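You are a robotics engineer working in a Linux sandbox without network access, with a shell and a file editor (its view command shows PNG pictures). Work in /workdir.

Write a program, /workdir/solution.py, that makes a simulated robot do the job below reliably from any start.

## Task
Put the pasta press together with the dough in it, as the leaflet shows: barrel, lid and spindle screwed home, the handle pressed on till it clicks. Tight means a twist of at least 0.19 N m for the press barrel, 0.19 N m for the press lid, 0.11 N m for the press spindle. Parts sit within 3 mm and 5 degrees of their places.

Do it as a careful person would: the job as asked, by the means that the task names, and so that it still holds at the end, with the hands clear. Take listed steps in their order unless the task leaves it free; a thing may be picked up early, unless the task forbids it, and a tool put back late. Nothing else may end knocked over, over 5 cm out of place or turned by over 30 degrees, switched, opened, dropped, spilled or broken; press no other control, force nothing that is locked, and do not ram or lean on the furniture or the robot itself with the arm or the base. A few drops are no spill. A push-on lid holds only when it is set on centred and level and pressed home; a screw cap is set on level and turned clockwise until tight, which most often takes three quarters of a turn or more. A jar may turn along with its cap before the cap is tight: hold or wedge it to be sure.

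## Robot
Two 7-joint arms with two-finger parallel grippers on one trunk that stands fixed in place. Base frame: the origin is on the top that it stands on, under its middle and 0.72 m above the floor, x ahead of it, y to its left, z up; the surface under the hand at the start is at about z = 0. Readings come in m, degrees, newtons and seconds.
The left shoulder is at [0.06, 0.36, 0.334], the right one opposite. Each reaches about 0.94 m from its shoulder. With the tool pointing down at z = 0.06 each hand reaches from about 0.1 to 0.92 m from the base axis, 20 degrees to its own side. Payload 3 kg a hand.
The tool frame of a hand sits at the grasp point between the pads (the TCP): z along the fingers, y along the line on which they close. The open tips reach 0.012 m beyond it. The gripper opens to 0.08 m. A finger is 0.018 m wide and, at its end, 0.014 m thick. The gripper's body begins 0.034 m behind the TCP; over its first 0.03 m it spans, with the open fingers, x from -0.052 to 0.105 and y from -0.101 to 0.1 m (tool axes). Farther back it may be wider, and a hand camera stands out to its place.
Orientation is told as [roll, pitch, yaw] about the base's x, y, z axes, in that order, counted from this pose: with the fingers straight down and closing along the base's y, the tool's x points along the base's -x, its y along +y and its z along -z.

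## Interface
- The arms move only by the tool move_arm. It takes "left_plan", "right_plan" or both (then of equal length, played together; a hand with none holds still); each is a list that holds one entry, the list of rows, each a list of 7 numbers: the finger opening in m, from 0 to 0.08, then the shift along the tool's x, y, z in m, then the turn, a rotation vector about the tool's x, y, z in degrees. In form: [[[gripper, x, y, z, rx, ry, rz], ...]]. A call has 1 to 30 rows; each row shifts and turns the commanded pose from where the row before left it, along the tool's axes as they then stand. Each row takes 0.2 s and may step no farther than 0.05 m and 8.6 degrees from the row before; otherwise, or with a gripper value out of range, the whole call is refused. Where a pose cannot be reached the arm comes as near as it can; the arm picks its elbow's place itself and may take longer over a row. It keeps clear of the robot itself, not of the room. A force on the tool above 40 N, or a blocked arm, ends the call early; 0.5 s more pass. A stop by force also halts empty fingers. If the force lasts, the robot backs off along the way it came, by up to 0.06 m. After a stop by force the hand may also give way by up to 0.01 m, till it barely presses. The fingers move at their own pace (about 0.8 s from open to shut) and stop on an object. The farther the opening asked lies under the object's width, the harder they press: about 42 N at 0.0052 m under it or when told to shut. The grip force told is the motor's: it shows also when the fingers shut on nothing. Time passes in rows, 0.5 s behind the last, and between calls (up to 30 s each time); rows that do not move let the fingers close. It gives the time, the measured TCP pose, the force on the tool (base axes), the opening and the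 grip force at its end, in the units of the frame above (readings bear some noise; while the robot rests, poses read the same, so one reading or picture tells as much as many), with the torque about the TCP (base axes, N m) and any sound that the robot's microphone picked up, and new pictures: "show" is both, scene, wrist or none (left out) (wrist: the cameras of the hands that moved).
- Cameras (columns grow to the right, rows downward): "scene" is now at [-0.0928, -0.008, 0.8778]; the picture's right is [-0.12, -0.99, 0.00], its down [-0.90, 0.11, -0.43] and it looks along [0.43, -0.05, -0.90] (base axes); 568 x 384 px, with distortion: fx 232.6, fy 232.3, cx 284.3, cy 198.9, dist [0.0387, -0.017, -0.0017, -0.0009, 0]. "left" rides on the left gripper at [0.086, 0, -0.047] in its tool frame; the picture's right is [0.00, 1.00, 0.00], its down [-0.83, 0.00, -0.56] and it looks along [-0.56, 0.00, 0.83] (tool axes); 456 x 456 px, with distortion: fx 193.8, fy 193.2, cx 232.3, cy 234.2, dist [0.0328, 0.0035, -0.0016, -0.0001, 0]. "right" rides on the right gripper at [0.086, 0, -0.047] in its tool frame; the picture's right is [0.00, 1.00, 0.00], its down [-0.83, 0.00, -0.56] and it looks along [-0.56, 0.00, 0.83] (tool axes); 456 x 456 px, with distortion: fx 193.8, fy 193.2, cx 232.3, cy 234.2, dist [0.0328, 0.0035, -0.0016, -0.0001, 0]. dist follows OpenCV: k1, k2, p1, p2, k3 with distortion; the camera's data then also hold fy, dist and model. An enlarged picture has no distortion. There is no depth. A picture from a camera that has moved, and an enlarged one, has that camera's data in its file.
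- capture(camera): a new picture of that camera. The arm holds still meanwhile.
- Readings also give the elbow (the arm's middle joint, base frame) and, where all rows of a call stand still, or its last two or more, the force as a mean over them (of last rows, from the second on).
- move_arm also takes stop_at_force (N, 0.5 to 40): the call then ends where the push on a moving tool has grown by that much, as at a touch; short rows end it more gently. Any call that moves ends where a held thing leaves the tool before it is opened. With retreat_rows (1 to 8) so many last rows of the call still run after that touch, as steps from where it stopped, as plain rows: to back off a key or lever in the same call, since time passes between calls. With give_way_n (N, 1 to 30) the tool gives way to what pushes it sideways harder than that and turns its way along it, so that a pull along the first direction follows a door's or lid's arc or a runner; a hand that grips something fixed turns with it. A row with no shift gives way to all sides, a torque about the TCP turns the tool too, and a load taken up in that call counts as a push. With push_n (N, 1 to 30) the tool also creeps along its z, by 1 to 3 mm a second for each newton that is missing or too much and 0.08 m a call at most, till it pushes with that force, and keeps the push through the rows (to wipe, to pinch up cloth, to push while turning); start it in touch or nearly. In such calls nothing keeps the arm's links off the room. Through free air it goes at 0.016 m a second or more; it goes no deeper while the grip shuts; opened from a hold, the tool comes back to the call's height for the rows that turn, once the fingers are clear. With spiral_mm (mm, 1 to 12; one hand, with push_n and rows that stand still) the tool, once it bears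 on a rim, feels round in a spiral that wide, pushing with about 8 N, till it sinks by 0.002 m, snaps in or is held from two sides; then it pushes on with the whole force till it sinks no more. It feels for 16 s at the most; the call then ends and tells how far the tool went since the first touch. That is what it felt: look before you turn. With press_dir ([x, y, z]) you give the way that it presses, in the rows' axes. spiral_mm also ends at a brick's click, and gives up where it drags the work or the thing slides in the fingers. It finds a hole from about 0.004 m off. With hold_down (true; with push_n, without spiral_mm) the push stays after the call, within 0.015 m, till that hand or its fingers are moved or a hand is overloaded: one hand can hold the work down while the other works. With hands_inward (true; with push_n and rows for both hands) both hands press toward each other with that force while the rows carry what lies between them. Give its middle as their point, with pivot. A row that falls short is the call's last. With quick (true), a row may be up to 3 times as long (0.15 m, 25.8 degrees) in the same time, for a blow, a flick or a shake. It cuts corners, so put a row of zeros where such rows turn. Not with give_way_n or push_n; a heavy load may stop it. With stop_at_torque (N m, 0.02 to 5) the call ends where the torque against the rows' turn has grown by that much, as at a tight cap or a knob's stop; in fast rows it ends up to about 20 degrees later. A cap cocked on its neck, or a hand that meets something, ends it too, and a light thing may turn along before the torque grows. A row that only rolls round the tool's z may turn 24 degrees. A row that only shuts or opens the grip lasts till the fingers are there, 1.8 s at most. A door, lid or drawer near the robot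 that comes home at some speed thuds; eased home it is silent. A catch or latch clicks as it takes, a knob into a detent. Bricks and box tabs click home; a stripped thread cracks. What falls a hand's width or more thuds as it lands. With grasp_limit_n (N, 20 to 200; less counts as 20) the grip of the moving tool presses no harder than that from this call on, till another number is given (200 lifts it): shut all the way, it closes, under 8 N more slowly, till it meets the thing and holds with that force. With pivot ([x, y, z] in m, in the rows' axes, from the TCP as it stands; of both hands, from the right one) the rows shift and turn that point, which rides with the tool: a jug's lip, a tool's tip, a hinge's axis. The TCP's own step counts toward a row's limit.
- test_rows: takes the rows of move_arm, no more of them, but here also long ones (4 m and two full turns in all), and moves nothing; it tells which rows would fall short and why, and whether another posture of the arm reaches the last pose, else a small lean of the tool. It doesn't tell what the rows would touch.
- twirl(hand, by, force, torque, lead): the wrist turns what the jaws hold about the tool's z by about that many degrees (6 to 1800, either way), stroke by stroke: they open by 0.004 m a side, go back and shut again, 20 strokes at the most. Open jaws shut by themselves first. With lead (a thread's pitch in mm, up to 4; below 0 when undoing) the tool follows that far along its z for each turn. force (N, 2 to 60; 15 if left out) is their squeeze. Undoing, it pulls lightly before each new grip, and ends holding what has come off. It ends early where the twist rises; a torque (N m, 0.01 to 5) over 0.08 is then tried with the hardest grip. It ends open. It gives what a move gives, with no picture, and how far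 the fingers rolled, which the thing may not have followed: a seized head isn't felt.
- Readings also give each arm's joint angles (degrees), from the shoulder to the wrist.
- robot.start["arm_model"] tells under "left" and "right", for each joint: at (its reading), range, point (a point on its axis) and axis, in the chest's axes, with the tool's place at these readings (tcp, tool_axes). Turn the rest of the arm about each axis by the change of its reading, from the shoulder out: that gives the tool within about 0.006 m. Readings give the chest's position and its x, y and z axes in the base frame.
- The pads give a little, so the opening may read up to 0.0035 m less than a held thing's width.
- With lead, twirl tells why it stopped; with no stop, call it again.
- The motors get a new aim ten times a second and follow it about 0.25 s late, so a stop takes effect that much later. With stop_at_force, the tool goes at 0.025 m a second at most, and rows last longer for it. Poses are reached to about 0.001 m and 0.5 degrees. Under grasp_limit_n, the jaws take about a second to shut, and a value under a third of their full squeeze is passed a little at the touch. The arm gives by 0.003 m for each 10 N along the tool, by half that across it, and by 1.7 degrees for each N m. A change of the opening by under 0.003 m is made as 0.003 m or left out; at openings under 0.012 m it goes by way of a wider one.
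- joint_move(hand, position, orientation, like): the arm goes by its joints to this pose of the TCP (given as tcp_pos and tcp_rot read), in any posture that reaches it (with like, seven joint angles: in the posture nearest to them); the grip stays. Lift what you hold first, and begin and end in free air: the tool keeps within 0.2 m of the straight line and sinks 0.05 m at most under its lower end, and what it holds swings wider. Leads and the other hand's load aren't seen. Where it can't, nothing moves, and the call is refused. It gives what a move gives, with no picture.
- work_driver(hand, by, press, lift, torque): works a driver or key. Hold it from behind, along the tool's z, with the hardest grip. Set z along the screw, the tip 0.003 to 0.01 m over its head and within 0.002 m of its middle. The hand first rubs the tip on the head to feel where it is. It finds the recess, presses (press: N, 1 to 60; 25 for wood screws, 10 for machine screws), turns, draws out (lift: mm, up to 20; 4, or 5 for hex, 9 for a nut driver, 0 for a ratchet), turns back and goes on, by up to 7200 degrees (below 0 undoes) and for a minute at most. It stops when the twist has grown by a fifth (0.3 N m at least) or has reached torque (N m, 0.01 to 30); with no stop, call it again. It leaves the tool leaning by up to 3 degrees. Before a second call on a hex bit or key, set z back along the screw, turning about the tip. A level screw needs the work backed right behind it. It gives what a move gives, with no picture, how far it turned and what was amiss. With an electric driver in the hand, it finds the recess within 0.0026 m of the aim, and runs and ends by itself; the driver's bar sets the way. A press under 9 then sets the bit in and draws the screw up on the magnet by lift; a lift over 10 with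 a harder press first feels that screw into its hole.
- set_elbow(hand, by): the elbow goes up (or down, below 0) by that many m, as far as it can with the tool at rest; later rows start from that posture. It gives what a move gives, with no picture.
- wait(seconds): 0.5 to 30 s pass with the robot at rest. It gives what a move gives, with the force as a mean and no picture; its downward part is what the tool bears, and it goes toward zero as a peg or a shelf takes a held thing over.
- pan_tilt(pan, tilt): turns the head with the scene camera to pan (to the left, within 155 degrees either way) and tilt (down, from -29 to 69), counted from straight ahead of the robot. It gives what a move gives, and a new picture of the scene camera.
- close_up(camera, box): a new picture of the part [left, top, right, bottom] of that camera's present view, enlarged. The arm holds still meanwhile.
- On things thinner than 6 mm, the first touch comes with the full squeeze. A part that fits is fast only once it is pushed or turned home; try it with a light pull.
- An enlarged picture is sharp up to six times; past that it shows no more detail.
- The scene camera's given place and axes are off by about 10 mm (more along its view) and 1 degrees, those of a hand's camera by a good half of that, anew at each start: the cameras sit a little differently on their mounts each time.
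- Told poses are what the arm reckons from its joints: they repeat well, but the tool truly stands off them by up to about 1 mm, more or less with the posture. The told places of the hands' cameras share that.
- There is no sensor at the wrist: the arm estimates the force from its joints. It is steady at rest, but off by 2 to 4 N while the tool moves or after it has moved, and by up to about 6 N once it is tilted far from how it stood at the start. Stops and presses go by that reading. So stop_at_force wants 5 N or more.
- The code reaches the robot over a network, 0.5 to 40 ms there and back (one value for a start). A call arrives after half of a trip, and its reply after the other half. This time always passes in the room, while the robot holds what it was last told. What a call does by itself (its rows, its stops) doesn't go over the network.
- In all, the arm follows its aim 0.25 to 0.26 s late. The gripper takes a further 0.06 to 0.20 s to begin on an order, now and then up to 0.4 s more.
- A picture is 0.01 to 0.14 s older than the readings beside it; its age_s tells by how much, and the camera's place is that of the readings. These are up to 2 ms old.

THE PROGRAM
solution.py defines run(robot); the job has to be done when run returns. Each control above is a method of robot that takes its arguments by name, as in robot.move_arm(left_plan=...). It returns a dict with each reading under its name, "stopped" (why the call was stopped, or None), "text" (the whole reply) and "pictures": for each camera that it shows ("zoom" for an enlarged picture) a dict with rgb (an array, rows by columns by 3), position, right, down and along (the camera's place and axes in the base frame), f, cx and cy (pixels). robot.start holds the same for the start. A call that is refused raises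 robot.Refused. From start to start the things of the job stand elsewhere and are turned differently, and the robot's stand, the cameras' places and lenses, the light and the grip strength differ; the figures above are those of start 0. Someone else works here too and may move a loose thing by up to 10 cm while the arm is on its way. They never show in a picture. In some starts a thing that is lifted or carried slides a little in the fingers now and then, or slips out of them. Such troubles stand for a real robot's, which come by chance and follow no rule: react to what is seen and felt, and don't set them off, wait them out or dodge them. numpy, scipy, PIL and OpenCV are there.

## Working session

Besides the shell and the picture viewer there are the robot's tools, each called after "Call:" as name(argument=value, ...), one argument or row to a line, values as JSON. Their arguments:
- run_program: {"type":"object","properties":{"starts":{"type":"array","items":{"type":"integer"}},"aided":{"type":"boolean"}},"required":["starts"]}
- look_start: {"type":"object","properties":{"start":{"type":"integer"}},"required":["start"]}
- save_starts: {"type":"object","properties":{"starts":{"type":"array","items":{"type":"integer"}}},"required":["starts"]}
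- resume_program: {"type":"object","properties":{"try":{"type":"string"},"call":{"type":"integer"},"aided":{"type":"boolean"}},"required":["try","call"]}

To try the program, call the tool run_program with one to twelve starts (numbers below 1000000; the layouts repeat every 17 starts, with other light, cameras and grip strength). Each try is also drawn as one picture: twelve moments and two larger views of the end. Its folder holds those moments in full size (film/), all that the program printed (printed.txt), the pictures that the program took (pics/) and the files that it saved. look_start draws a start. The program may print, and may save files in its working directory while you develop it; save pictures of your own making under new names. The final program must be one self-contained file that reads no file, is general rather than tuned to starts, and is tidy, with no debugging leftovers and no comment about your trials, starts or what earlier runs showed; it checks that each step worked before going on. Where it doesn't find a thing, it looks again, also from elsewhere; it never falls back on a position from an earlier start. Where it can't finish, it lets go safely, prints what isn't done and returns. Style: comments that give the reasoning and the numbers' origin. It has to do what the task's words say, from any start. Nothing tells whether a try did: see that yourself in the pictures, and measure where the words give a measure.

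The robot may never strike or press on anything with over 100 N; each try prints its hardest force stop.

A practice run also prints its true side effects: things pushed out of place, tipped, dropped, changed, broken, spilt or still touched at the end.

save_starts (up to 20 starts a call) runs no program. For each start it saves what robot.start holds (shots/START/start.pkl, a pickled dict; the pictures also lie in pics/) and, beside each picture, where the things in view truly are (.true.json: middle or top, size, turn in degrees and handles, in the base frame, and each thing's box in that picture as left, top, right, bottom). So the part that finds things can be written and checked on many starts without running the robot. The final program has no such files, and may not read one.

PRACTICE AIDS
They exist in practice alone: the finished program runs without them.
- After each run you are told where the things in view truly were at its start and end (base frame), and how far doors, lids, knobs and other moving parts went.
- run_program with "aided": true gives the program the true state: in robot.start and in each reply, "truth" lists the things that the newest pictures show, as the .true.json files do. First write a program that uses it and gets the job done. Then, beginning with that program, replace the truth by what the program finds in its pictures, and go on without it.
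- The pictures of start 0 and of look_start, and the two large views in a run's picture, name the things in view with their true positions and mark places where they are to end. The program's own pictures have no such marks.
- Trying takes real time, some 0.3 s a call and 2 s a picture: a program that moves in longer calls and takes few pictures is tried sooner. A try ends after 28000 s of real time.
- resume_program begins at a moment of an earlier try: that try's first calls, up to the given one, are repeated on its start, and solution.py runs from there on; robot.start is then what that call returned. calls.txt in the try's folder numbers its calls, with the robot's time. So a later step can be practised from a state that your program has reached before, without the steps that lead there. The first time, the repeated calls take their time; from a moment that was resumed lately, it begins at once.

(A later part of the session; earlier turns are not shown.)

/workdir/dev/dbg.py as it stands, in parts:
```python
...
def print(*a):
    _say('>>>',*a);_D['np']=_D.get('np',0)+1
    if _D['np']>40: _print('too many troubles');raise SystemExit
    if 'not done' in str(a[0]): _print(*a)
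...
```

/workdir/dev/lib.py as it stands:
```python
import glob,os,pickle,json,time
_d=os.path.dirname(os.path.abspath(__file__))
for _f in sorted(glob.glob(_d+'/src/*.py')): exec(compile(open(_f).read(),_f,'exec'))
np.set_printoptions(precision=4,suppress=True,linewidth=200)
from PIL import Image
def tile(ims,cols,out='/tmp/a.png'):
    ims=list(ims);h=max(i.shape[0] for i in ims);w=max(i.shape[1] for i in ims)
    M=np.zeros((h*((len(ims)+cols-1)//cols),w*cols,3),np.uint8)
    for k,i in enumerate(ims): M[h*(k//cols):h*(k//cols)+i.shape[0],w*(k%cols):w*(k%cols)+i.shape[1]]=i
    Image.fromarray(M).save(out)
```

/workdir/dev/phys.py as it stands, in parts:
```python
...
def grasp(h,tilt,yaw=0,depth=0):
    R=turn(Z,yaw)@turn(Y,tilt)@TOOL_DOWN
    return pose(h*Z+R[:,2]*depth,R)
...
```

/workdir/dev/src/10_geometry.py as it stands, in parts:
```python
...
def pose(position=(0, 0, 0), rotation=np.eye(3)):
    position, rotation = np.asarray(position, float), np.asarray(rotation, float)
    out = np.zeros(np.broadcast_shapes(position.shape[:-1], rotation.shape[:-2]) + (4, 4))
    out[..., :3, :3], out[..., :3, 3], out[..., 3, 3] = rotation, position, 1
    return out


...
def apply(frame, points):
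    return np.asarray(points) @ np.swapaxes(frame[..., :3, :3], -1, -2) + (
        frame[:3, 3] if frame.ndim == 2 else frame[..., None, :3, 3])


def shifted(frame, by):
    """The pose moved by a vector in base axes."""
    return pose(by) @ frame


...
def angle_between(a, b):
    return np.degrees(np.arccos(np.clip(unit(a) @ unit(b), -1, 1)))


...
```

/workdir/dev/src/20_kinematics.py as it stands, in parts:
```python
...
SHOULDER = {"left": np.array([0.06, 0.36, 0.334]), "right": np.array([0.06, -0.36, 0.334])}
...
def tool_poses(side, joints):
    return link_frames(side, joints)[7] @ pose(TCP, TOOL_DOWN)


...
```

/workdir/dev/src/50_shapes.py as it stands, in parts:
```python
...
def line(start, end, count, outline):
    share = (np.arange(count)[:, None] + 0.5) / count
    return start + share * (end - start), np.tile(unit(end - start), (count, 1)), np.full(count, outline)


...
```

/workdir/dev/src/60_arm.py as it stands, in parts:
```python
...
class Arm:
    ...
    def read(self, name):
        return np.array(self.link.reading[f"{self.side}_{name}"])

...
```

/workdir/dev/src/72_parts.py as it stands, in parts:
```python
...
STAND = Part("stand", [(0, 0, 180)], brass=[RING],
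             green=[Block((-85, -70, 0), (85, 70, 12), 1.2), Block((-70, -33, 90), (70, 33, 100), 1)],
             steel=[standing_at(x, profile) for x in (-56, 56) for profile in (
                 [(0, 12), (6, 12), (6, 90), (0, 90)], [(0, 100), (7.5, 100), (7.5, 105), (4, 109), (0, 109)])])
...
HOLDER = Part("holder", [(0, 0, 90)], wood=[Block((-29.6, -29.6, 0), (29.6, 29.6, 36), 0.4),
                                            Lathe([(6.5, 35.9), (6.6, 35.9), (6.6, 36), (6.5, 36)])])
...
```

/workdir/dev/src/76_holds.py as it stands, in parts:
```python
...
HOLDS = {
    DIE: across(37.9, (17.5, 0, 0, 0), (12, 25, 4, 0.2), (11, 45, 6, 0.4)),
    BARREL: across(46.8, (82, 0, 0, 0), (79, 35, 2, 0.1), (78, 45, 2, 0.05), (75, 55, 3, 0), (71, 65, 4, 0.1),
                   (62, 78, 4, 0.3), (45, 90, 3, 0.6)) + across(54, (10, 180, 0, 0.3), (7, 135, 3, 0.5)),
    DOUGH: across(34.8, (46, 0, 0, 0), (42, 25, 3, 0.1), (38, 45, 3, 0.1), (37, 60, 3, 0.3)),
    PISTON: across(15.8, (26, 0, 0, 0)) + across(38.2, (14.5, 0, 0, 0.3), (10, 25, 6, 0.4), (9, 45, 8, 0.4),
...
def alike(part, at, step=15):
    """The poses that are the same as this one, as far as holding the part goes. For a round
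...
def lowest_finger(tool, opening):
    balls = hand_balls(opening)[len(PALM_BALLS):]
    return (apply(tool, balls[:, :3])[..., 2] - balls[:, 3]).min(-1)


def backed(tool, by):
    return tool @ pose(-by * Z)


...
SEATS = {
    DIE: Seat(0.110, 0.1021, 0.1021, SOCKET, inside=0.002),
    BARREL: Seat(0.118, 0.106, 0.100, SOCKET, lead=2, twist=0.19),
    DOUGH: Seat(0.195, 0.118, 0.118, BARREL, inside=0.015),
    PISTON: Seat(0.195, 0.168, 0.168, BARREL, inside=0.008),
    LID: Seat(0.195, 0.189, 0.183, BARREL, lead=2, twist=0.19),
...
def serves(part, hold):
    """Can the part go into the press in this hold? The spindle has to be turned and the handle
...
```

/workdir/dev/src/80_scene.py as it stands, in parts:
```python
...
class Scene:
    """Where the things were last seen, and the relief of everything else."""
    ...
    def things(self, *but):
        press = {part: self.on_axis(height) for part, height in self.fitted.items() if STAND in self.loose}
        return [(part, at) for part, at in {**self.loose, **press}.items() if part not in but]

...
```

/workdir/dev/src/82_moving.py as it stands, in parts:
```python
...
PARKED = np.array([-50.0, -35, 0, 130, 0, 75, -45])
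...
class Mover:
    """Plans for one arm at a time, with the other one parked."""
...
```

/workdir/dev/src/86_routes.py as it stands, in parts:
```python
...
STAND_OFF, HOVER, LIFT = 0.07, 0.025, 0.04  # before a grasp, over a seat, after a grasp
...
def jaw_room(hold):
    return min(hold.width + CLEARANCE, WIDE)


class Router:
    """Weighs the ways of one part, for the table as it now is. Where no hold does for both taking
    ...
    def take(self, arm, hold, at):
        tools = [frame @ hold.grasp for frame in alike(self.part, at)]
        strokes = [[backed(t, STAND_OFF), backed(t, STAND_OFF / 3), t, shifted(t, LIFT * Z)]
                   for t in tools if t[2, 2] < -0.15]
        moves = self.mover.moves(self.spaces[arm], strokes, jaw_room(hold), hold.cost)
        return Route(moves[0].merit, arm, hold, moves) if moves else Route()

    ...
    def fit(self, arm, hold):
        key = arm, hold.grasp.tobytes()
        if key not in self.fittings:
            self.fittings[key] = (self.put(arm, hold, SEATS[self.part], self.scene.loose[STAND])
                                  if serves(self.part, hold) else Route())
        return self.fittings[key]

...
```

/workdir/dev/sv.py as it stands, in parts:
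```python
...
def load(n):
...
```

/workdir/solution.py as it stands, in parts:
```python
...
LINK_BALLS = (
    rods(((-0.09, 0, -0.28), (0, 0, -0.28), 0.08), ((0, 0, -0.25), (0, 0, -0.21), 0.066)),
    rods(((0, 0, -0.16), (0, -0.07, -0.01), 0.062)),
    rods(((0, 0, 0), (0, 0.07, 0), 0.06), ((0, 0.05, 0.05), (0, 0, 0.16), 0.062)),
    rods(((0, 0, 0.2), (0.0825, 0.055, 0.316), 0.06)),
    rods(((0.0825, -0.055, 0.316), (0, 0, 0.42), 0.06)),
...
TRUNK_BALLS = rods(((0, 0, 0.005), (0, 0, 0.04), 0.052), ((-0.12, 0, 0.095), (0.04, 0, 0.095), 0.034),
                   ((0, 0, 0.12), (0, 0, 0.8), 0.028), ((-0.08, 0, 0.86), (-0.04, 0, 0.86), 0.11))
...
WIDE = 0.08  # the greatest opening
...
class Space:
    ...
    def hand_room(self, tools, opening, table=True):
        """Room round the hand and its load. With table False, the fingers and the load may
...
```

```bash
cd /workdir; grep -v "vantage" runs/028_start0/log.txt | sed -n '10,135p' | cut -c1-215
```

```text
[90 c50] FIRST die merit -2.59 right hold p[ 0.   0.  17.5] tilt 0.0 w38 q [ 66.  27.  -1. 121.   1.  32. -26.] seat None  
[99 c50]   d001_locate_die w 0.72 at [ 0.3068  0.1618 -0.0001] tilt 0.1 yaw -0 err [-0.2 -0.2 -0.1] true 0/10
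[100 c51]   d002_locate_die w -0.07 at [0.305  0.1585 0.0004] tilt 0.8 yaw -0 err [ 4.  54.6  0.4] true 0/6
[100 c51] >>> die: the die is not where it was
[115 c81]     die [0.3004 0.0829 0.008 ] tilt 0 err [ 0.4 -1.1  0. ] true 0/5
[115 c82] FIRST die merit -2.97 left hold p[ 0.   0.  17.5] tilt 0.0 w38 q [ 49.   3.   0. 162.   0.  15. -26.] seat None  
[150 c82]   d003_locate_die w 0.73 at [0.3007 0.0843 0.0003] tilt 0.2 yaw -0 err [0.7 0.3 0.3] true 0/5
[152 c83]   d004_locate_die w 0.75 at [0.3008 0.0841 0.0004] tilt 0.2 yaw 0 err [0.7 0.1 0.4] true 0/5
[160 c83]   d005_hand_die w 0.79 at [0.3006 0.084  0.0412] tilt 0.2 yaw 1 err [ 0.6 -0.   0.2] true 0/5 hold p[ 0.  -0.2 17.4] tilt -0.1 w38 open 0.0368 grip 42.1
[160 c83] NEXT die merit -1.13 left hold p[ 0.  -0.2 17.4] tilt -0.1 w38 q [ 46.   7.   5. 133.  -1.  39.  -5.] seat 0.11 [ 0.391  -0.0386] 
[167 c83]   d006_hand_die w 0.74 at [ 0.3909 -0.0385  0.1691] tilt 0.3 yaw 20 err [0.9 0.6 1.1] true 1/25 hold p[ 0.1 -0.2 17.4] tilt 0.3 w38 open 0.0368 grip 42.4
[167 c83]   d007_aim_ring w 0.75 at [ 0.3899 -0.037   0.0005] tilt 0.1 yaw -10 err [1.  0.1 0.5] true 0/-11
[171 c83]   d008_hand_die w 0.71 at [ 0.389  -0.0367  0.1352] tilt 0.1 yaw 20 err [-0.   0.3  0.2] true 0/24 hold p[ 0.1 -0.2 17.4] tilt 0.2 w38 open 0.0368 grip 42.1
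[171 c83]   d009_aim_ring w 0.75 at [ 0.3895 -0.0366  0.0006] tilt 0.1 yaw -10 err [0.5 0.5 0.6] true 0/-11
[174 c83]   d010_hand_die w 0.65 at [ 0.3892 -0.0363  0.1153] tilt 0.5 yaw 20 err [0.3 0.7 0.3] true 1/25 hold p[ 0.1 -0.2 17.4] tilt 0.2 w38 open 0.0368 grip 41.9
[174 c84]   d011_aim_ring w 0.76 at [ 0.3897 -0.0364  0.0007] tilt 0.1 yaw -11 err [0.7 0.8 0.7] true 0/-11
[176 c84]   lowered [-0.1 -0.1  0.5] F [-0.4  1.7 -1.1]
[178 c84]   d012_in_press_die w 0.76 at [ 0.3897 -0.0363  0.1028] tilt 0.2 yaw -10 err [0.7 0.7 0.8] true 0/24
[178 c84] FIRST barrel merit -1.95 right hold p[-3.6  0.  72.7] tilt -65.0 w47 q [ 60.  30.   5. 114.  19.  58.  31.] seat None  
[192 c85]   d013_locate_barrel w 0.71 at [0.1386 0.1085 0.0277] tilt 92.8 yaw -159 err [-0.9 -0.  -0.6] true 93/20
[193 c85]   d014_locate_barrel w 0.70 at [0.1385 0.1089 0.028 ] tilt 93.0 yaw -160 err [-1.   0.3 -0.5] true 93/20
[201 c85]   d015_hand_barrel w 0.74 at [0.1382 0.1087 0.067 ] tilt 92.7 yaw -165 err [-0.3  0.1 -0.2] true 92/19 hold p[-3.9  0.  73. ] tilt -65.0 w47 open 0.0467 grip 41.9
[201 c85] NEXT barrel merit -0.27 right hold p[-3.9  0.  73. ] tilt -65.0 w47 q [  40.   41.    0.   78.    7.  125. -173.] seat 0.118 [ 0.3897 -0.0364] 
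[210 c86]   d016_hand_barrel w 0.63 at [ 0.4165 -0.0187  0.158 ] tilt 0.3 yaw -145 err [-0.5 -0.4 -0.5] true 1/35 hold p[-3.8  0.  73. ] tilt -64.8 w47 open 0.0467 grip 41.8
[210 c86]   d017_aim_ring w 0.57 at [ 0.3916 -0.0359  0.0012] tilt 0.1 yaw -10 err [2.7 1.2 1.2] true 0/-11
[214 c86]   d018_hand_barrel w 0.65 at [ 0.3921 -0.0362  0.144 ] tilt 0.1 yaw -145 err [ 0.1 -0.2 -0.5] true 0/35 hold p[-3.8  0.  73. ] tilt -64.8 w47 open 0.0467 grip 41.9
[217 c86]   d019_hand_barrel w 0.64 at [ 0.392  -0.0357  0.1241] tilt 0.1 yaw -145 err [ 0.   0.3 -0.4] true 0/35 hold p[-3.8  0.  73. ] tilt -64.8 w47 open 0.0467 grip 41.7
[217 c86]   d020_aim_ring w 0.59 at [ 0.3909 -0.0361  0.0007] tilt 0.1 yaw -10 err [2.  1.  0.7] true 0/-11
[220 c86]   d021_hand_barrel w 0.64 at [ 0.3912 -0.0355  0.1235] tilt 0.1 yaw -145 err [ 0.1  0.4 -1. ] true 0/35 hold p[-3.8  0.  73. ] tilt -64.8 w47 open 0.0467 grip 42.0
[223 c86]     move_arm {'stop_at_force': 6} z 0.1789 F [-5.5, -3.4, 0.7] Tz -0.43 w 0.0467 stopped in row 10 (right hand): touch; 's line, as far along as the tool got
[224 c86]     move_arm {'stop_at_force': 6} z 0.1789 F [-3.2, -3.3, 0.1] Tz -0.45 w 0.0467 stopped in row 2 (right hand): touch; 's line, as far along as the tool got
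[224 c86]   lowered [-1.7 -1.3 -0.8] F [-3.2 -3.3  0.1]
[231 c87]   d022_in_press_barrel w 0.59 at [ 0.3906 -0.0369  0.1061] tilt 0.2 yaw -10 err [ 1.4  0.1 -0.4] true 0/36
[315 c87]     twirl {'hand': 'right', 'by': 1800, 'force': 25, 'lead': 2, 'torque': 0.41800000000000004} z 0.1811 F [-0.5, -0.3, 3.8] Tz 0.1 w 0.0705 strokes: 8 | stopped: the twist at the wrist rose to the torque a
[319 c87]     move_arm {'stop_at_torque': 0.41800000000000004} z 0.1811 F [-0.9, -0.7, 2.4] Tz 0.2 w 0.0464 stopped in row 3 (right hand): the torque grew by the amount asked; the commanded pose is now the measured 
[320 c87]     move_arm {'stop_at_torque': np.float64(0.31800000000000006)} z 0.1811 F [-0.9, -0.6, 2.2] Tz 0.11 w 0.0464 stopped in row 2 (right hand): the torque grew by the amount asked; the commanded pose is now 
[320 c87]     move_arm {'stop_at_torque': np.float64(0.40800000000000003)} z 0.1812 F [-0.8, -0.7, 2.5] Tz 0.08 w 0.0464 stopped in row 2 (right hand): the torque grew by the amount asked; the commanded pose is now 
[321 c87]     move_arm {'stop_at_torque': np.float64(0.43800000000000006)} z 0.1812 F [-1.6, -0.1, 3.3] Tz -0.11 w 0.0464 stopped in row 3 (right hand): the torque grew by the amount asked; the commanded pose is now
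[322 c87]     move_arm {'stop_at_torque': np.float64(0.6280000000000001)} z 0.1813 F [-0.6, -0.5, 3.5] Tz 0.06 w 0.0467 stopped in row 3 (right hand): the torque grew by the amount asked; the commanded pose is now t
[323 c87]     move_arm {'stop_at_torque': np.float64(0.4580000000000001)} z 0.1813 F [-0.1, -0.5, 3.0] Tz 0.22 w 0.0467 stopped in row 3 (right hand): the torque grew by the amount asked; the commanded pose is now t
[326 c87] >>> barrel: tightened with 0.12 N m
[326 c87]   d023_in_press_barrel w 0.58 at [ 0.3882 -0.0381  0.1001] tilt 0.2 yaw -10 err [-0.6 -1.  -0.4] true 0/34
[326 c87] >>> barrel: it is not home yet
[329 c87]   d024_in_press_barrel w 0.55 at [ 0.3876 -0.0377  0.1003] tilt 0.3 yaw -10 err [-1.2 -0.5 -0.2] true 0/34
[348 c87]     twirl {'hand': 'right', 'by': 1800, 'force': 25, 'lead': 2, 'torque': 0.41800000000000004} z 0.1827 F [0.6, -0.5, 0.3] Tz 0.11 w 0.0699 strokes: 2 | stopped: the twist at the wrist rose to the torque a
[352 c87]     move_arm {'stop_at_torque': 0.41800000000000004} z 0.1827 F [-2.4, -0.5, 1.9] Tz 0.38 w 0.0467 stopped in row 3 (right hand): the torque grew by the amount asked; the commanded pose is now the measured
[353 c87]     move_arm {'stop_at_torque': np.float64(0.11800000000000005)} z 0.1827 F [4.8, 1.5, -0.4] Tz -0.06 w 0.0467 stopped in row 2 (right hand): the torque grew by the amount asked; the commanded pose is now 
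[354 c87]     move_arm {'stop_at_torque': np.float64(0.558)} z 0.1828 F [-2.9, -3.1, 10.7] Tz -0.03 w 0.047 stopped in row 3 (right hand): the torque grew by the amount asked; the commanded pose is now the measured 
[355 c87]     move_arm {'stop_at_torque': np.float64(0.528)} z 0.1828 F [2.3, 2.7, 2.0] Tz -0.01 w 0.047 stopped in row 3 (right hand): the torque grew by the amount asked; the commanded pose is now the measured one
[356 c87]     move_arm {'stop_at_torque': np.float64(0.508)} z 0.1828 F [3.1, -1.0, 2.2] Tz -0.18 w 0.047 stopped in row 2 (right hand): the torque grew by the amount asked; the commanded pose is now the measured on
[357 c87]     move_arm {'stop_at_torque': np.float64(0.678)} z 0.183 F [4.4, 2.8, 0.0] Tz -0.31 w 0.047 stopped in row 3 (right hand): the torque grew by the amount asked; the commanded pose is now the measured one
[360 c87] >>> barrel: tightened with -0.39 N m
[360 c87]   d025_in_press_barrel w 0.55 at [ 0.3876 -0.0371  0.1004] tilt 0.3 yaw -10 err [-1.3 -0.  -0.1] true 0/33
[360 c87] >>> barrel: it is not home yet
[367 c88]   d026_in_press_barrel w 0.57 at [ 0.3898 -0.0377  0.0999] tilt 0.3 yaw -10 err [ 0.6 -0.8 -0.6] true 0/33
[385 c88]     twirl {'hand': 'right', 'by': 1800, 'force': 25, 'lead': 2, 'torque': 0.41800000000000004} z 0.1823 F [-1.0, -0.5, 2.7] Tz 0.01 w 0.0713 strokes: 2 | stopped: the twist at the wrist rose to the torque 
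[388 c88]     move_arm {'stop_at_torque': 0.41800000000000004} z 0.1823 F [-0.8, -1.7, 3.0] Tz 0.08 w 0.0464 stopped in row 3 (right hand): the torque grew by the amount asked; the commanded pose is now the measured
[389 c88]     move_arm {'stop_at_torque': np.float64(0.35800000000000004)} z 0.1823 F [-0.8, -1.6, 2.7] Tz 0.02 w 0.0464 stopped in row 2 (right hand): the torque grew by the amount asked; the commanded pose is now 
[390 c88]     move_arm {'stop_at_torque': np.float64(0.41800000000000004)} z 0.1823 F [5.6, 3.4, -2.8] Tz 0.03 w 0.0464 stopped in row 3 (right hand): the torque grew by the amount asked; the commanded pose is now t
[391 c88]     move_arm {'stop_at_torque': np.float64(0.40800000000000003)} z 0.1824 F [5.6, 3.9, 1.6] Tz -0.15 w 0.0464 stopped in row 2 (right hand): the torque grew by the amount asked; the commanded pose is now t
[392 c88]     move_arm {'stop_at_torque': np.float64(0.5880000000000001)} z 0.1823 F [5.5, 5.9, -6.6] Tz -0.2 w 0.0467 stopped in row 3 (right hand): the torque grew by the amount asked; the commanded pose is now th
[393 c88]     move_arm {'stop_at_torque': np.float64(0.638)} z 0.182 F [-12.7, -7.3, 21.2] Tz 0.31 w 0.0467 stopped in row 3 (right hand): the torque grew by the amount asked; the commanded pose is now the measured 
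[397 c88] >>> barrel: tightened with 0.29 N m
[397 c88]   d027_in_press_barrel w 0.63 at [ 0.3887 -0.0389  0.0998] tilt 0.3 yaw -10 err [ 0.4 -0.8 -0.7] true 0/30
[397 c88] FIRST dough merit -0.45 right hold p[ 0.  0. 46.] tilt 0.0 w35 q [ 54.  40.   3.  93.  -3.  47. -32.] seat None  
[401 c89]   d028_locate_dough w 0.74 at [0.444  0.2153 0.0001] tilt 0.3 yaw 0 err [-0.1 -0.5  0.1] true 0/-94
[402 c89]   d029_locate_dough w 0.72 at [0.4441 0.2158 0.0002] tilt 0.2 yaw 0 err [ 0.  -0.1  0.2] true 0/-94
[409 c89]     move_arm {'grasp_limit_n': 60} z 0.0464 F [0.2, 0.4, 3.6] Tz 0.06 w 0.0299 stopped in row 2 (right hand): the held thing left the tool; the commanded pose is now the measured one
[411 c89]   d030_hand_dough w 0.52 at [0.4431 0.2213 0.0373] tilt 1.2 yaw 0 err [-0.9  3.8 -2.7] true 0/-94 hold p[ 1.4 -0.7 46.7] tilt -0.8 w35 open 0.0302 grip 4.6
[411 c89] NEXT dough merit -0.15 right hold p[ 1.4 -0.7 46.7] tilt -0.8 w35 q [ 51. -13.  -6. 137.  -1.  55. -35.] seat 0.195 [ 0.3909 -0.0361] 
[415 c90]   d031_hand_dough w 0.56 at [ 0.3901 -0.036   0.2544] tilt 2.5 yaw -10 err [-1.5  1.1 -0.7] true 1/-105 hold p[ 1.8 -0.1 46.2] tilt -0.5 w35 open 0.0302 grip 4.1
[415 c90]   d032_aim_barrel w 0.63 at [ 0.3878 -0.0397  0.1006] tilt 0.1 yaw -10 err [-0.2 -1.6  0.1] true 0/30
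[419 c90]   d033_hand_dough w 0.56 at [ 0.3876 -0.0395  0.2217] tilt 0.3 yaw -10 err [-2.3 -0.4  0.7] true 0/-105 hold p[ 2.   0.4 45.9] tilt -0.7 w35 open 0.0302 grip 4.5
[419 c90]   d034_aim_barrel w 0.56 at [ 0.388  -0.0395  0.1003] tilt 0.1 yaw -10 err [ 0.1 -1.4 -0.2] true 0/30
[422 c90]   d035_hand_dough w 0.57 at [ 0.3883 -0.0403  0.1995] tilt 1.2 yaw -11 err [-2.8 -0.8  0.5] true 0/-105 hold p[ 2.4  0.1 46.2] tilt -1.5 w35 open 0.0302 grip 4.8
[422 c90]   d036_aim_barrel w 0.65 at [ 0.3878 -0.0395  0.1004] tilt 0.1 yaw -10 err [-0.1 -1.4 -0.1] true 0/30
[425 c90]   d037_hand_dough w 0.60 at [ 0.3873 -0.0404  0.201 ] tilt 0.4 yaw -10 err [-2.7 -1.3  1. ] true 1/-105 hold p[ 2.4  0.4 45.5] tilt -1.9 w35 open 0.0302 grip 4.4
[425 c90]   d038_aim_barrel w 0.66 at [ 0.388  -0.0393  0.1005] tilt 0.1 yaw -9 err [ 0.  -1.3 -0. ] true 0/30
[428 c90]   d039_hand_dough w 0.59 at [ 0.3886 -0.0396  0.2007] tilt 1.0 yaw -10 err [-2.3 -1.2  0.7] true 2/-105 hold p[ 2.3 -0.3 45.7] tilt -3.0 w35 open 0.0302 grip 4.1
[428 c91]   d040_aim_barrel w 0.64 at [ 0.3882 -0.0395  0.1004] tilt 0.1 yaw -8 err [ 0.2 -1.4 -0.1] true 0/30
[436 c91]   lowered [-0.1 -0.2  0.3] F [1.7 0.2 1.2]
[440 c91]   d041_in_press_dough w 0.66 at [ 0.3903 -0.0376  0.1164] tilt 0.4 yaw -10 err [ 0.2 -0.4 -1.6] true 0/-104
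[440 c91] FIRST piston merit -0.98 right hold p[ 0.  0. 26.] tilt 0.0 w16 q [ 67.  10.  -2. 149.   1.  21.  79.] seat None  
[445 c92]   d042_locate_piston w 0.77 at [ 0.2469  0.0404 -0.0002] tilt 0.1 yaw 0 err [-0.1  0.4 -0.2] true 0/76
[447 c92]   d043_locate_piston w 0.70 at [ 0.2471  0.0404 -0.0002] tilt 0.2 yaw 0 err [ 0.1  0.5 -0.2] true 0/76
[454 c92]   d044_hand_piston w 0.74 at [0.2472 0.0402 0.0407] tilt 0.6 yaw 0 err [ 0.2  0.4 -0.3] true 0/76 hold p[ 0.2 -0.1 26.2] tilt 0.6 w16 open 0.0148 grip 41.6
[454 c93] NEXT piston merit -0.12 right hold p[ 0.2 -0.1 26.2] tilt 0.6 w16 q [ 51. -12.  -7. 139.  -1.  52.  85.] seat 0.195 [ 0.3881 -0.0397] 
[458 c93]   d045_hand_piston w 0.72 at [ 0.3878 -0.0393  0.255 ] tilt 0.5 yaw -25 err [-0.1  0.7  0. ] true 1/56 hold p[ 0.5 -0.2 26.1] tilt 0.5 w16 open 0.0145 grip 41.9
[458 c93]   d046_aim_barrel w 0.63 at [ 0.3867 -0.0378  0.1008] tilt 0.1 yaw -11 err [-1.2  0.3  0.3] true 0/30
[460 c93]   d047_hand_piston w 0.76 at [ 0.3866 -0.038   0.2208] tilt 0.1 yaw -25 err [-0.4 -0.  -0.2] true 0/56 hold p[ 0.5 -0.2 26. ] tilt 0.3 w16 open 0.0145 grip 42.0
[460 c93]   d048_aim_barrel w 0.56 at [ 0.3872 -0.0378  0.1002] tilt 0.1 yaw -13 err [-0.8  0.2 -0.3] true 0/30
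[463 c93]   d049_hand_piston w 0.77 at [ 0.387  -0.0378  0.2004] tilt 0.2 yaw -25 err [0.  0.2 0.4] true 0/56 hold p[ 0.5 -0.2 26.1] tilt 0.3 w16 open 0.0145 grip 42.4
[463 c93]   d050_aim_barrel w 0.52 at [ 0.3871 -0.0379  0.1002] tilt 0.1 yaw -14 err [-0.8  0.2 -0.3] true 0/30
[465 c93]   lowered [-0.5  0.2 -0.9] F [1.1 1.5 2. ]
[468 c93]   d051_in_press_piston w 0.59 at [ 0.3861 -0.0376  0.1685] tilt 0.4 yaw -10 err [-0.8  0.3  0.5] true 0/55
[468 c94] FIRST lid merit -2.62 left hold p[ 0.  0. 32.] tilt 0.0 w26 q [ 73.  29.   2. 114.  -1.  36. -29.] seat None  
[481 c95]   d052_locate_lid w 0.71 at [ 0.219  -0.2283  0.0001] tilt 0.0 yaw 0 err [ 1.  -0.3  0.2] true 0/100
[483 c95]   d053_locate_lid w 0.77 at [ 0.2191 -0.2283  0.0003] tilt 0.1 yaw 0 err [ 1.1 -0.3  0.4] true 0/100
[489 c96]   d054_hand_lid w 0.78 at [ 0.2192 -0.2284  0.0402] tilt 0.3 yaw 0 err [ 1.2 -0.5  0.3] true 0/100 hold p[ 0.1  0.4 32.4] tilt -0.2 w26 open 0.0255 grip 42.1
[489 c96] NEXT lid merit -0.74 left hold p[ 0.1  0.4 32.4] tilt -0.2 w26 q [143.  29. -98. 127.  33.  61. -29.] seat 0.195 [ 0.387 -0.038] 
[494 c96]   d055_hand_lid w 0.76 at [ 0.3864 -0.0372  0.2551] tilt 0.1 yaw 50 err [ 0.4 -0.2  0.2] true 0/147 hold p[ 0.1  0.2 32.4] tilt -0.2 w26 open 0.0255 grip 42.5
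[494 c96]   d056_aim_barrel w 0.54 at [ 0.3878 -0.0379  0.1006] tilt 0.1 yaw -10 err [-0.2  0.2  0.1] true 0/30
[498 c96]   d057_hand_lid w 0.75 at [ 0.3876 -0.0387  0.2205] tilt 0.3 yaw 50 err [ 0.6 -0.6 -0.4] true 0/147 hold p[ 0.1  0.2 32.4] tilt -0.4 w26 open 0.0255 grip 41.4
[498 c96]   d058_aim_barrel w 0.60 at [ 0.3882 -0.0383  0.1001] tilt 0.1 yaw -10 err [ 0.3 -0.3 -0.4] true 0/30
[502 c97]   d059_hand_lid w 0.68 at [ 0.3885 -0.0388  0.2006] tilt 0.3 yaw 50 err [ 0.4 -0.7 -0.3] true 0/147 hold p[ 0.1  0.3 32.5] tilt -0.3 w26 open 0.0255 grip 41.9
[502 c97]   d060_aim_barrel w 0.62 at [ 0.3882 -0.0384  0.1   ] tilt 0.1 yaw -10 err [ 0.2 -0.3 -0.5] true 0/30
[504 c97]     move_arm {'stop_at_force': 6} z 0.2219 F [-0.2, 0.9, -3.4] Tz 0.0 w 0.0255 stopped in row 8 (left hand): touch; 's line, as far along as the tool got
[505 c97]     move_arm {'stop_at_force': 6} z 0.2219 F [0.1, 1.4, -3.1] Tz 0.06 w 0.0255 stopped in row 2 (left hand): touch; 's line, as far along as the tool got
[505 c97]   lowered [0.3 0.1 0.4] F [ 0.1  1.4 -3.1]
[510 c97]   d061_in_press_lid w 0.73 at [ 0.3881 -0.0384  0.1889] tilt 0.1 yaw -10 err [ 0.1 -0.4  0. ] true 0/147
[579 c97]     twirl {'hand': 'left', 'by': 1800, 'force': 25, 'lead': 2, 'torque': 0.41800000000000004} z 0.1987 F [0.5, 1.8, 0.3] Tz 0.0 w 0.0702 strokes: 7
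[602 c97]     twirl {'hand': 'left', 'by': 1800, 'force': 25, 'lead': 2, 'torque': 0.41800000000000004} z 0.1988 F [0.7, 2.0, -1.6] Tz 0.04 w 0.0699 strokes: 2 | stopped: the twist at the wrist rose to the torque as
[605 c97]     move_arm {'stop_at_torque': 0.41800000000000004} z 0.1987 F [0.6, 3.7, -1.5] Tz 0.1 w 0.0548 stopped in row 2 (left hand): the torque grew by the amount asked; the commanded pose is now the measured on
[606 c97]     move_arm {'stop_at_torque': np.float64(0.35800000000000004)} z 0.1988 F [0.7, 3.8, -1.4] Tz 0.07 w 0.0548 stopped in row 2 (left hand): the torque grew by the amount asked; the commanded pose is now th
[607 c97]     move_arm {'stop_at_torque': np.float64(0.388)} z 0.1988 F [0.0, 3.9, -1.4] Tz 0.08 w 0.0548 stopped in row 2 (left hand): the torque grew by the amount asked; the commanded pose is now the measured one
[608 c97]     move_arm {'stop_at_torque': np.float64(0.37800000000000006)} z 0.1988 F [0.0, 3.2, -1.6] Tz 0.01 w 0.0548 stopped in row 3 (left hand): the torque grew by the amount asked; the commanded pose is now th
[608 c97]     move_arm {'stop_at_torque': np.float64(0.44800000000000006)} z 0.1988 F [-0.1, 2.9, -1.1] Tz -0.22 w 0.0548 stopped in row 3 (left hand): the torque grew by the amount asked; the commanded pose is now 
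[610 c97]     move_arm {'stop_at_torque': np.float64(0.678)} z 0.1987 F [0.7, 2.2, -1.8] Tz -0.26 w 0.0551 stopped in row 3 (left hand): the torque grew by the amount asked; the commanded pose is now the measured on
[612 c97] >>> lid: tightened with -0.30 N m
[614 c97]   d062_in_press_lid w 0.72 at [ 0.3886 -0.0381  0.184 ] tilt 0.1 yaw -10 err [ 0.6 -0.1  1.1] true 0/147
[614 c97] >>> lid: it is not home yet
[623 c98]   d063_in_press_lid w 0.65 at [ 0.3884 -0.0383  0.1838] tilt 0.1 yaw -10 err [ 0.4 -0.3  0.9] true 0/147
[644 c98]     twirl {'hand': 'left', 'by': 1800, 'force': 25, 'lead': 2, 'torque': 0.41800000000000004} z 0.1992 F [0.6, 1.2, 0.4] Tz -0.08 w 0.0702 strokes: 2 | stopped: the twist at the wrist rose to the torque as
[647 c98]     move_arm {'stop_at_torque': 0.41800000000000004} z 0.1992 F [0.6, 0.8, -0.1] Tz 0.04 w 0.0542 stopped in row 2 (left hand): the torque grew by the amount asked; the commanded pose is now the measured o
[648 c98]     move_arm {'stop_at_torque': np.float64(0.30800000000000005)} z 0.1992 F [1.6, 0.8, 0.1] Tz 0.03 w 0.0542 stopped in row 2 (left hand): the torque grew by the amount asked; the commanded pose is now the
[649 c98]     move_arm {'stop_at_torque': np.float64(0.31800000000000006)} z 0.1992 F [1.3, 0.9, -0.3] Tz 0.11 w 0.0542 stopped in row 2 (left hand): the torque grew by the amount asked; the commanded pose is now th
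```

```bash
cd /workdir; cat > dev/lg <<'E'
#!/bin/bash
# usage: lg run start [pattern] [max]
f=$(ls -d /workdir/runs/$(printf %03d $1)_start$2)/log.txt
grep -E "${3:->>>|FIRST|NEXT|REFUSED}" $f | sed -E "s/ +/ /g; s/ c[0-9]+\]/]/; s/'//g; s/np.float64//g; s/; s line.*//; s/stopped in row [0-9]+ \((left|right) hand\)://; s/; the commanded pose.*//; s/0000000[0-9]*//g" | cut -c1-${W:-190} | head -${4:-40}
E
chmod +x dev/lg; dev/lg 28 0 'spindle|handle|square|holder' 200 | grep -v "vantage" | awk 'NR>3' | head -48; for s in 1 2 4; do echo == $s; dev/lg 28 $s '>>>|REFUSED' 50 | awk '{$1="";print}' | uniq -c | head -12; done
```

```text
[694] FIRST spindle merit -4.68 right hold p[ 3.9 0. 76.3] tilt 78.0 w26 q [ 6. 12. 12. 151. 2. 12. -29.] seat None 
[704] d067_locate_spindle w 0.43 at [ 0.5388 -0.1581 0.0036] tilt 84.4 yaw -134 err [ 1.2 0.9 -2.9] true 84/117
[706] d068_locate_spindle w 0.33 at [ 0.5382 -0.1595 0.0054] tilt 84.0 yaw -135 err [ 0.2 -0.1 -0.7] true 84/117
[706] >>> spindle: the spindle is not where it was
[716] spindle [ 0.5026 -0.1936 0.0103] tilt 84 err [-2.4 -1.6 -0.7] true 84/117
[716] FIRST spindle merit -4.79 right hold p[-3.5 0. 78.3] tilt -52.0 w26 q [ 23. 12. -3. 149. 127. 17. 31.] seat None 
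[740] d069_locate_spindle w 0.49 at [ 0.5393 -0.1591 0.0057] tilt 84.2 yaw -137 err [ 0.8 0.8 -0.6] true 84/117
[741] d070_locate_spindle w 0.46 at [ 0.5386 -0.1595 0.0055] tilt 83.9 yaw -137 err [ 0.3 0.2 -0.5] true 84/117
[749] d071_hand_spindle w 0.58 at [ 0.5383 -0.1585 0.0448] tilt 83.2 yaw -139 err [ 0.7 0.5 -0.6] true 84/115 hold p[-3.6 -0.3 78.7] tilt -51.3 w26 open 0.0252 grip 42.4
[749] NEXT spindle merit -2.75 right hold p[-3.6 -0.3 78.7] tilt -51.3 w26 q [ -9. 11. 21. 137. 28. 77. -155.] seat 0.036 [ 0.3577 -0.1811] 
[759] d072_hand_spindle w 0.46 at [ 0.3839 -0.1952 0.0832] tilt 4.6 yaw 150 err [-1.4 0.6 0.7] true 0/-13 hold p[-7.1 0. 77.5] tilt -51.3 w26 open 0.0252 grip 42.1
[759] d073_aim_holder w 0.72 at [ 0.3604 -0.1804 -0.0018] tilt 0.1 yaw -0 err [ 0.4 -0.4 -1.8] true 0/-90
[763] d074_hand_spindle w 0.46 at [ 0.3646 -0.1823 0.0588] tilt 2.4 yaw 150 err [-1.1 0.6 0.4] true 1/-13 hold p[-7.5 0.3 77.4] tilt -51.7 w26 open 0.0252 grip 41.3
[763] d075_aim_holder w 0.73 at [ 0.3603 -0.1804 -0.0009] tilt 0.1 yaw -0 err [ 0.3 -0.4 -0.9] true 0/-90
[767] d076_hand_spindle w 0.49 at [ 0.3631 -0.1823 0.0388] tilt 0.7 yaw 150 err [-0.4 -0.1 -0.6] true 1/-13 hold p[-7.4 0.3 77.4] tilt -51.7 w26 open 0.0249 grip 41.7
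[767] d077_aim_holder w 0.63 at [ 0.3604 -0.1805 -0.0007] tilt 0.1 yaw 0 err [ 0.4 -0.5 -0.7] true 0/-90
[795] FIRST spindle merit -0.34 left hold p[ 0. 0. 78.] tilt 0.0 w26 q [ 61. 25. 0. 112. -0. 43. -104.] seat None 
[806] d078_locate_spindle w 0.36 at [ 0.363 -0.1847 0.0041] tilt 1.0 yaw 150 err [ 0.4 -0.3 -1.2] true 0/-17
[807] d079_locate_spindle w 0.40 at [ 0.3621 -0.1849 0.0045] tilt 0.9 yaw 150 err [-0.1 -0.5 -0.9] true 0/-17
[817] d080_hand_spindle w 0.59 at [ 0.3631 -0.1857 0.0817] tilt 1.0 yaw 150 err [ 0.5 -0.2 0.3] true 1/-18 hold p[ 0.8 0.6 77. ] tilt -0.8 w26 open 0.0252 grip 41.7
[817] NEXT spindle merit -0.11 left hold p[ 0.8 0.6 77. ] tilt -0.8 w26 q [ 48. -6. 2. 122. 1. 65. -95.] seat 0.217 [ 0.388 -0.0385] 
[820] d081_hand_spindle w 0.52 at [ 0.3876 -0.0392 0.2759] tilt 0.3 yaw 170 err [-0.5 -0.4 -0.5] true 1/2 hold p[ 0.1 0.3 77.3] tilt -0.8 w26 open 0.0252 grip 41.7
[824] d083_hand_spindle w 0.57 at [ 0.3886 -0.039 0.2424] tilt 0.8 yaw 170 err [-0.3 -0.3 0.1] true 2/3 hold p[-0.1 0.5 77.4] tilt -0.8 w26 open 0.0252 grip 41.9
[825] d085_hand_spindle w 0.57 at [ 0.389 -0.0386 0.2228] tilt 0.1 yaw 170 err [-0. 0.4 0.4] true 1/2 hold p[-0.1 0.6 77.3] tilt -0.9 w26 open 0.0252 grip 42.1
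[948] >>> spindle: tightened with 0.22 N m
[949] d087_in_press_spindle w 0.28 at [ 0.3895 -0.0391 0.1929] tilt 0.6 yaw -10 err [ 1. -1.2 -1.4] true 0/-31
[949] FIRST handle merit -inf
[949] >>> handle: no hand can take it
[964] handle [ 0.1734 -0.0982 0.0091] tilt 0 err [-5.6 -0.2 -0.9] true 0/156
[964] FIRST handle merit -inf
[964] >>> handle: no hand can take it
[985] handle [ 0.1764 -0.099 0.0091] tilt 0 err [-2.6 -1. -0.9] true 0/156
[985] FIRST handle merit -inf
[985] >>> handle: no hand can take it
[1006] handle [ 0.1764 -0.0984 0.0091] tilt 0 err [-2.6 -0.4 -0.9] true 0/156
[1006] FIRST handle merit -inf
[1006] >>> handle: no hand can take it
[1028] handle [ 0.176 -0.0977 0.0091] tilt 0 err [-3. 0.3 -0.9] true 0/156
[1028] FIRST handle merit -inf
[1028] >>> handle: no hand can take it
[1055] handle [ 0.1821 -0.0976 0.0091] tilt 0 err [ 3.1 0.4 -0.9] true 0/156
[1055] FIRST handle merit -inf
[1055] >>> handle: no hand can take it
[1083] handle [ 0.1761 -0.0989 0.0091] tilt 0 err [-2.9 -0.9 -0.9] true 0/156
[1083] FIRST handle merit -inf
[1083] >>> handle: no hand can take it
[1103] handle [ 0.1765 -0.0987 0.0091] tilt 0 err [-2.5 -0.7 -0.9] true 0/156
[1103] FIRST handle merit -inf
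== 1
      9  >>> die: no hand can take it
      1  >>> die: the right arm was stopped: stopped (right hand): the held thing left the tool
      1  >>> barrel: tightened with 0.09 N m
      1  >>> barrel: it is not home yet
      1  >>> barrel: tightened with 0.12 N m
      1  >>> barrel: it is not home yet
      1  >>> barrel: tightened with 0.07 N m
      1  >>> barrel: it is not home yet
      1  >>> barrel: tightened with -0.03 N m
      1  >>> barrel: it is not home yet
      1  >>> barrel: tightened with 0.22 N m
      1  >>> barrel: it is not home yet
== 2
      1  >>> barrel: no hand can take it
      1  >>> barrel: tightened with 0.02 N m
      1  >>> barrel: it is not home yet
      1  >>> barrel: tightened with -0.41 N m
      1  >>> barrel: it is not home yet
      1  >>> barrel: tightened with 0.25 N m
      1  >>> dough: the left arm was stopped: the held thing left the tool
      1  >>> dough: the left arm was stopped: stopped (left hand): the held thing left the tool
      4  >>> dough: no hand can take it
      2  >>> dough: the dough does not go in
      1  >>> dough: the dough has slid in the fingers
      1  >>> dough: the dough does not go in
== 4
      1  >>> die: no hand can take it
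     15  >>> barrel: no hand can take it
      1  >>> not done: barrel
```

```bash
cd /workdir/dev; cat > pl.py <<'E'
from lib import *
import sys
PARTS={p.name:p for p in (STAND,HOLDER,*SEATS)}
class FakeArm:
    def __init__(s,side): s.side=side;s.joints=PARKED;s.held=None;s.opening=WIDE
    tool=property(lambda s:tool_poses(s.side,s.joints)[0])
def world(f):
    d=pickle.load(open(f,'rb'));sc=Scene();sc.loose={PARTS[k]:v for k,v in d['loose'].items()};sc.fitted={PARTS[k]:v for k,v in d.get('fitted',{}).items()};sc.rough=d['rough']
    m=Mover.__new__(Mover);m.scene=sc;m.arms=[FakeArm(s) for s in SHOULDER];m.floor=0;m.restless=0;m.chance=np.random.default_rng(0)
    return m
def plan_pic(m,c=None,r=0.3,n=500):
    sc=m.scene;c=sc.loose[STAND][:2,3] if c is None else c
    im=np.full((n,n,3),255,np.uint8)
    def px(p): return np.c_[n/2-(p[:,1]-c[1])/r*n/2,n/2-(p[:,0]-c[0])/r*n/2].astype(int)
    R=sc.rough[np.argsort(sc.rough[:,2])]
    for p,u in zip(R,px(R)): cv2.circle(im,tuple(u),2,tuple(int(v) for v in cv2.applyColorMap(np.uint8([[min(p[2]/.12,1)*255]]),cv2.COLORMAP_JET)[0,0][::-1]),-1)
    for part,at in sc.things():
        for u in px(apply(at,part.cloud)): cv2.circle(im,tuple(u),1,(90,90,90),-1)
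    for b in np.vstack([TRUNK_BALLS[:2],*(LINK_BALLS[0]+[*s,0] for s in SHOULDER.values())]): cv2.circle(im,tuple(px(b[None])[0]),int(b[3]/r*n/2),(255,0,255),1)
    return im
def why(m,part):
    R=Router(m,part);at=m.scene.loose[part]
    for h in HOLDS[part]:
        tools=[f@h.grasp for f in alike(part,at)];st=np.array([[backed(t,STAND_OFF),backed(t,STAND_OFF/3),t,shifted(t,LIFT*Z)] for t in tools if t[2,2]<-.15])
        if not len(st): continue
        s=f"{(h.grasp[:3,3]*1000).round()} {angle_between(h.grasp[:3,2],-Z)*np.sign(h.grasp[2,0]):.0f} serves {serves(part,h)}"
        for a in m.arms:
            hr=R.spaces[a].hand_room(st.reshape(-1,4,4),jaw_room(h),False).reshape(len(st),-1).min(1)
            s+=f" | {a.side} hand {hr.max()*1000:.0f} low {lowest_finger(st[:,2],jaw_room(h)).max()*1000:.1f} take {R.take(a,h,at).merit:.1f} fit {R.fit(a,h).merit:.1f}"
        print(s)
if __name__=='__main__':
    ims=[]
    for a in sys.argv[1:]:
        run,st,f,name=a.split(':');m=world(f'/workdir/runs/{int(run):03d}_start{st}/{f}.pkl');part=PARTS[name];print(a,m.scene.loose[part][:3,3],m.scene.loose[part][2,2].round(2));why(m,part);ims.append(plan_pic(m,m.scene.loose[part][:2,3],.22,400))
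    tile(ims,min(len(ims),3))
E
./py pl.py 28:0:scene_fail:handle 28:1:scene:die 28:4:scene_fail:barrel 28:2:scene_fail:dough 28:4:scene:die 28:1:scene_fail:dough 2>&1 | cut -c1-170
```

```text
28:0:scene_fail:handle [ 0.1805 -0.0997 -0.0003] 1.0
[ 0.  0. 14.] 0 serves True | left hand -3 low 1.6 take -inf fit -1.0 | right hand -3 low 1.6 take -inf fit -0.9
[-2.  0. 14.] -20 serves True | left hand -3 low 0.6 take -inf fit -1.0 | right hand -3 low 0.6 take -inf fit -1.0
[ 2.  0. 14.] 20 serves True | left hand -3 low 0.6 take -inf fit -1.0 | right hand -3 low 0.6 take -inf fit -1.0
[55.  0. 14.] 0 serves False | left hand 2 low 1.7 take -2.4 fit -inf | right hand 2 low 1.7 take -3.6 fit -inf
[58.  0. 13.] 35 serves False | left hand -13 low 0.1 take -inf fit -inf | right hand -13 low 0.1 take -inf fit -inf
[-55.   0.  14.] 0 serves False | left hand 2 low 1.7 take -2.4 fit -inf | right hand 2 low 1.7 take -3.5 fit -inf
[-58.   0.  13.] -35 serves False | left hand -20 low 0.1 take -inf fit -inf | right hand -20 low 0.1 take -inf fit -inf
28:1:scene:die [0.1228 0.0951 0.    ] 1.0
[ 0.  0. 18.] 0 serves True | left hand -2 low 5.5 take -inf fit -1.2 | right hand -2 low 5.5 take -inf fit -1.2
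[-2.  0. 16.] -25 serves False | left hand -1 low 2.9 take -inf fit -inf | right hand -1 low 2.9 take -inf fit -inf
[ 2.  0. 16.] 25 serves False | left hand -1 low 2.9 take -inf fit -inf | right hand -1 low 2.9 take -inf fit -inf
[-4.  0. 15.] -45 serves False | left hand -23 low 2.6 take -inf fit -inf | right hand -23 low 2.6 take -inf fit -inf
[ 4.  0. 15.] 45 serves False | left hand -2 low 2.6 take -inf fit -inf | right hand -2 low 2.6 take -inf fit -inf
28:4:scene_fail:barrel [0.1676 0.032  0.0274] -0.05
[-1.  0. 81.] -35 serves True | left hand -1 low 12.7 take -inf fit -0.2 | right hand -1 low 12.7 take -inf fit -0.2
[ 1.  0. 81.] 35 serves True | left hand -37 low 12.7 take -inf fit -0.2 | right hand -37 low 12.7 take -inf fit -0.2
[-1.  0. 79.] -45 serves True | left hand -2 low 12.6 take -inf fit -0.2 | right hand -2 low 12.6 take -inf fit -0.3
[ 1.  0. 79.] 45 serves True | left hand -18 low 12.6 take -inf fit -0.2 | right hand -18 low 12.6 take -inf fit -0.2
[-2.  0. 77.] -55 serves True | left hand -3 low 13.6 take -inf fit -0.2 | right hand -3 low 13.6 take -inf fit -0.3
[ 2.  0. 77.] 55 serves True | left hand -3 low 13.6 take -inf fit -0.2 | right hand -3 low 13.6 take -inf fit -0.2
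[-4.  0. 73.] -65 serves True | left hand -4 low 14.9 take -inf fit -0.2 | right hand -4 low 14.9 take -inf fit -0.3
[ 4.  0. 73.] 65 serves True | left hand -4 low 14.9 take -inf fit -0.2 | right hand -4 low 14.9 take -inf fit -0.3
[-4.  0. 63.] -78 serves True | left hand -5 low 15.9 take -inf fit -0.3 | right hand -5 low 15.9 take -inf fit -0.3
[ 4.  0. 63.] 78 serves True | left hand -5 low 15.9 take -inf fit -0.2 | right hand -5 low 15.9 take -inf fit -0.3
[-3.  0. 45.] -90 serves False | left hand -19 low 16.2 take -inf fit -inf | right hand -19 low 16.2 take -inf fit -inf
[ 3.  0. 45.] 90 serves False | left hand -19 low 16.2 take -inf fit -inf | right hand -19 low 16.2 take -inf fit -inf
[-2.  0.  5.] -135 serves False | left hand -16 low 16.6 take -inf fit -inf | right hand -16 low 16.6 take -inf fit -inf
[2. 0. 5.] 135 serves False | left hand -14 low 16.6 take -inf fit -inf | right hand -14 low 16.6 take -inf fit -inf
Traceback (most recent call last):
  File "/workdir/dev/pl.py", line 34, in <module>
    run,st,f,name=a.split(':');m=world(f'/workdir/runs/{int(run):03d}_start{st}/{f}.pkl');part=PARTS[name];print(a,m.scene.loose[part][:3,3],m.scene.loose[part][2,2].roun
                                                                                                                   ~~~~~~~~~~~~~^^^^^^
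KeyError: <lib.Part object at 0x7f42a75720f0>
```

```bash
cd /workdir/dev; cat > q.py <<'E'
from pl import *
ims=[]
for a in '28:0:scene_fail:handle 28:1:scene:die 28:4:scene_fail:barrel 28:2:scene:barrel 28:4:scene:die 28:0:scene:spindle'.split():
    run,st,f,name=a.split(':');m=world(f'/workdir/runs/{int(run):03d}_start{st}/{f}.pkl');part=PARTS[name];ims.append(plan_pic(m,m.scene.loose[part][:2,3],.22,400))
tile(ims,3)
E
./py q.py
```

```text
Still running in the background as job /tmp/bash_jobs.1000/8a5eef53bd54 (pid 5020).
```

```bash
top -bn1 | head -15; cat /tmp/bash_jobs.1000/8a5eef53bd54/std*
```

```text
top - 09:47:04 up  6:13,  0 users,  load average: 1.00, 0.99, 0.89
Tasks: 82 total, 2 running, 80 sleep, 0 d-sleep, 0 stopped, 0 zombie
%Cpu(s): 51.2 us,  2.3 sy,  0.0 ni, 44.2 id,  0.0 wa,  0.0 hi,  0.0 si,  2.3 st 
MiB Mem :   3984.7 total,   3680.9 free,    363.1 used,    129.4 buff/cache     
MiB Swap:      0.0 total,      0.0 free,      0.0 used.   3621.6 avail Mem 

  PID USER      PR  NI    VIRT    RES    SHR S  %CPU  %MEM     TIME+ COMMAND
 5023 agent     20   0  492548 100568  48364 R  99.2   2.5   9:47.88 python3.13
    1 root      10 -10   65936  13888  10192 S   0.0   0.3   0:50.61 process_a+
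    2 root      20   0       0      0      0 S   0.0   0.0   0:00.00 kthreadd
    3 root      20   0       0      0      0 S   0.0   0.0   0:00.00 pool_work+
    4 root       0 -20       0      0      0 I   0.0   0.0   0:00.00 kworker/R+
    5 root       0 -20       0      0      0 I   0.0   0.0   0:00.00 kworker/R+
    6 root       0 -20       0      0      0 I   0.0   0.0   0:00.00 kworker/R+
    7 root       0 -20       0      0      0 I   0.0   0.0   0:00.00 kworker/R+
```

```bash
kill -- -5020; cd /workdir/dev; python3 - <<'E'
s=open('pl.py').read()
a=s.index("    for p,u in zip(R,px(R))");b=s.index("    for part,at in sc.things()")
s=s[:a]+"""    R=R[(np.abs(R[:,:2]-c)<r).all(1)];col=cv2.applyColorMap(np.uint8(np.minimum(R[:,2:]/.12,1)*255),cv2.COLORMAP_JET)[:,0,::-1]
    for k,u in zip(col.tolist(),px(R).tolist()): cv2.circle(im,u,2,k,-1)
"""+s[b:]
open('pl.py','w').write(s)
E
echo "print(len(m.scene.rough))" >> q.py; timeout 100 ./py q.py
```

```text
76546
```

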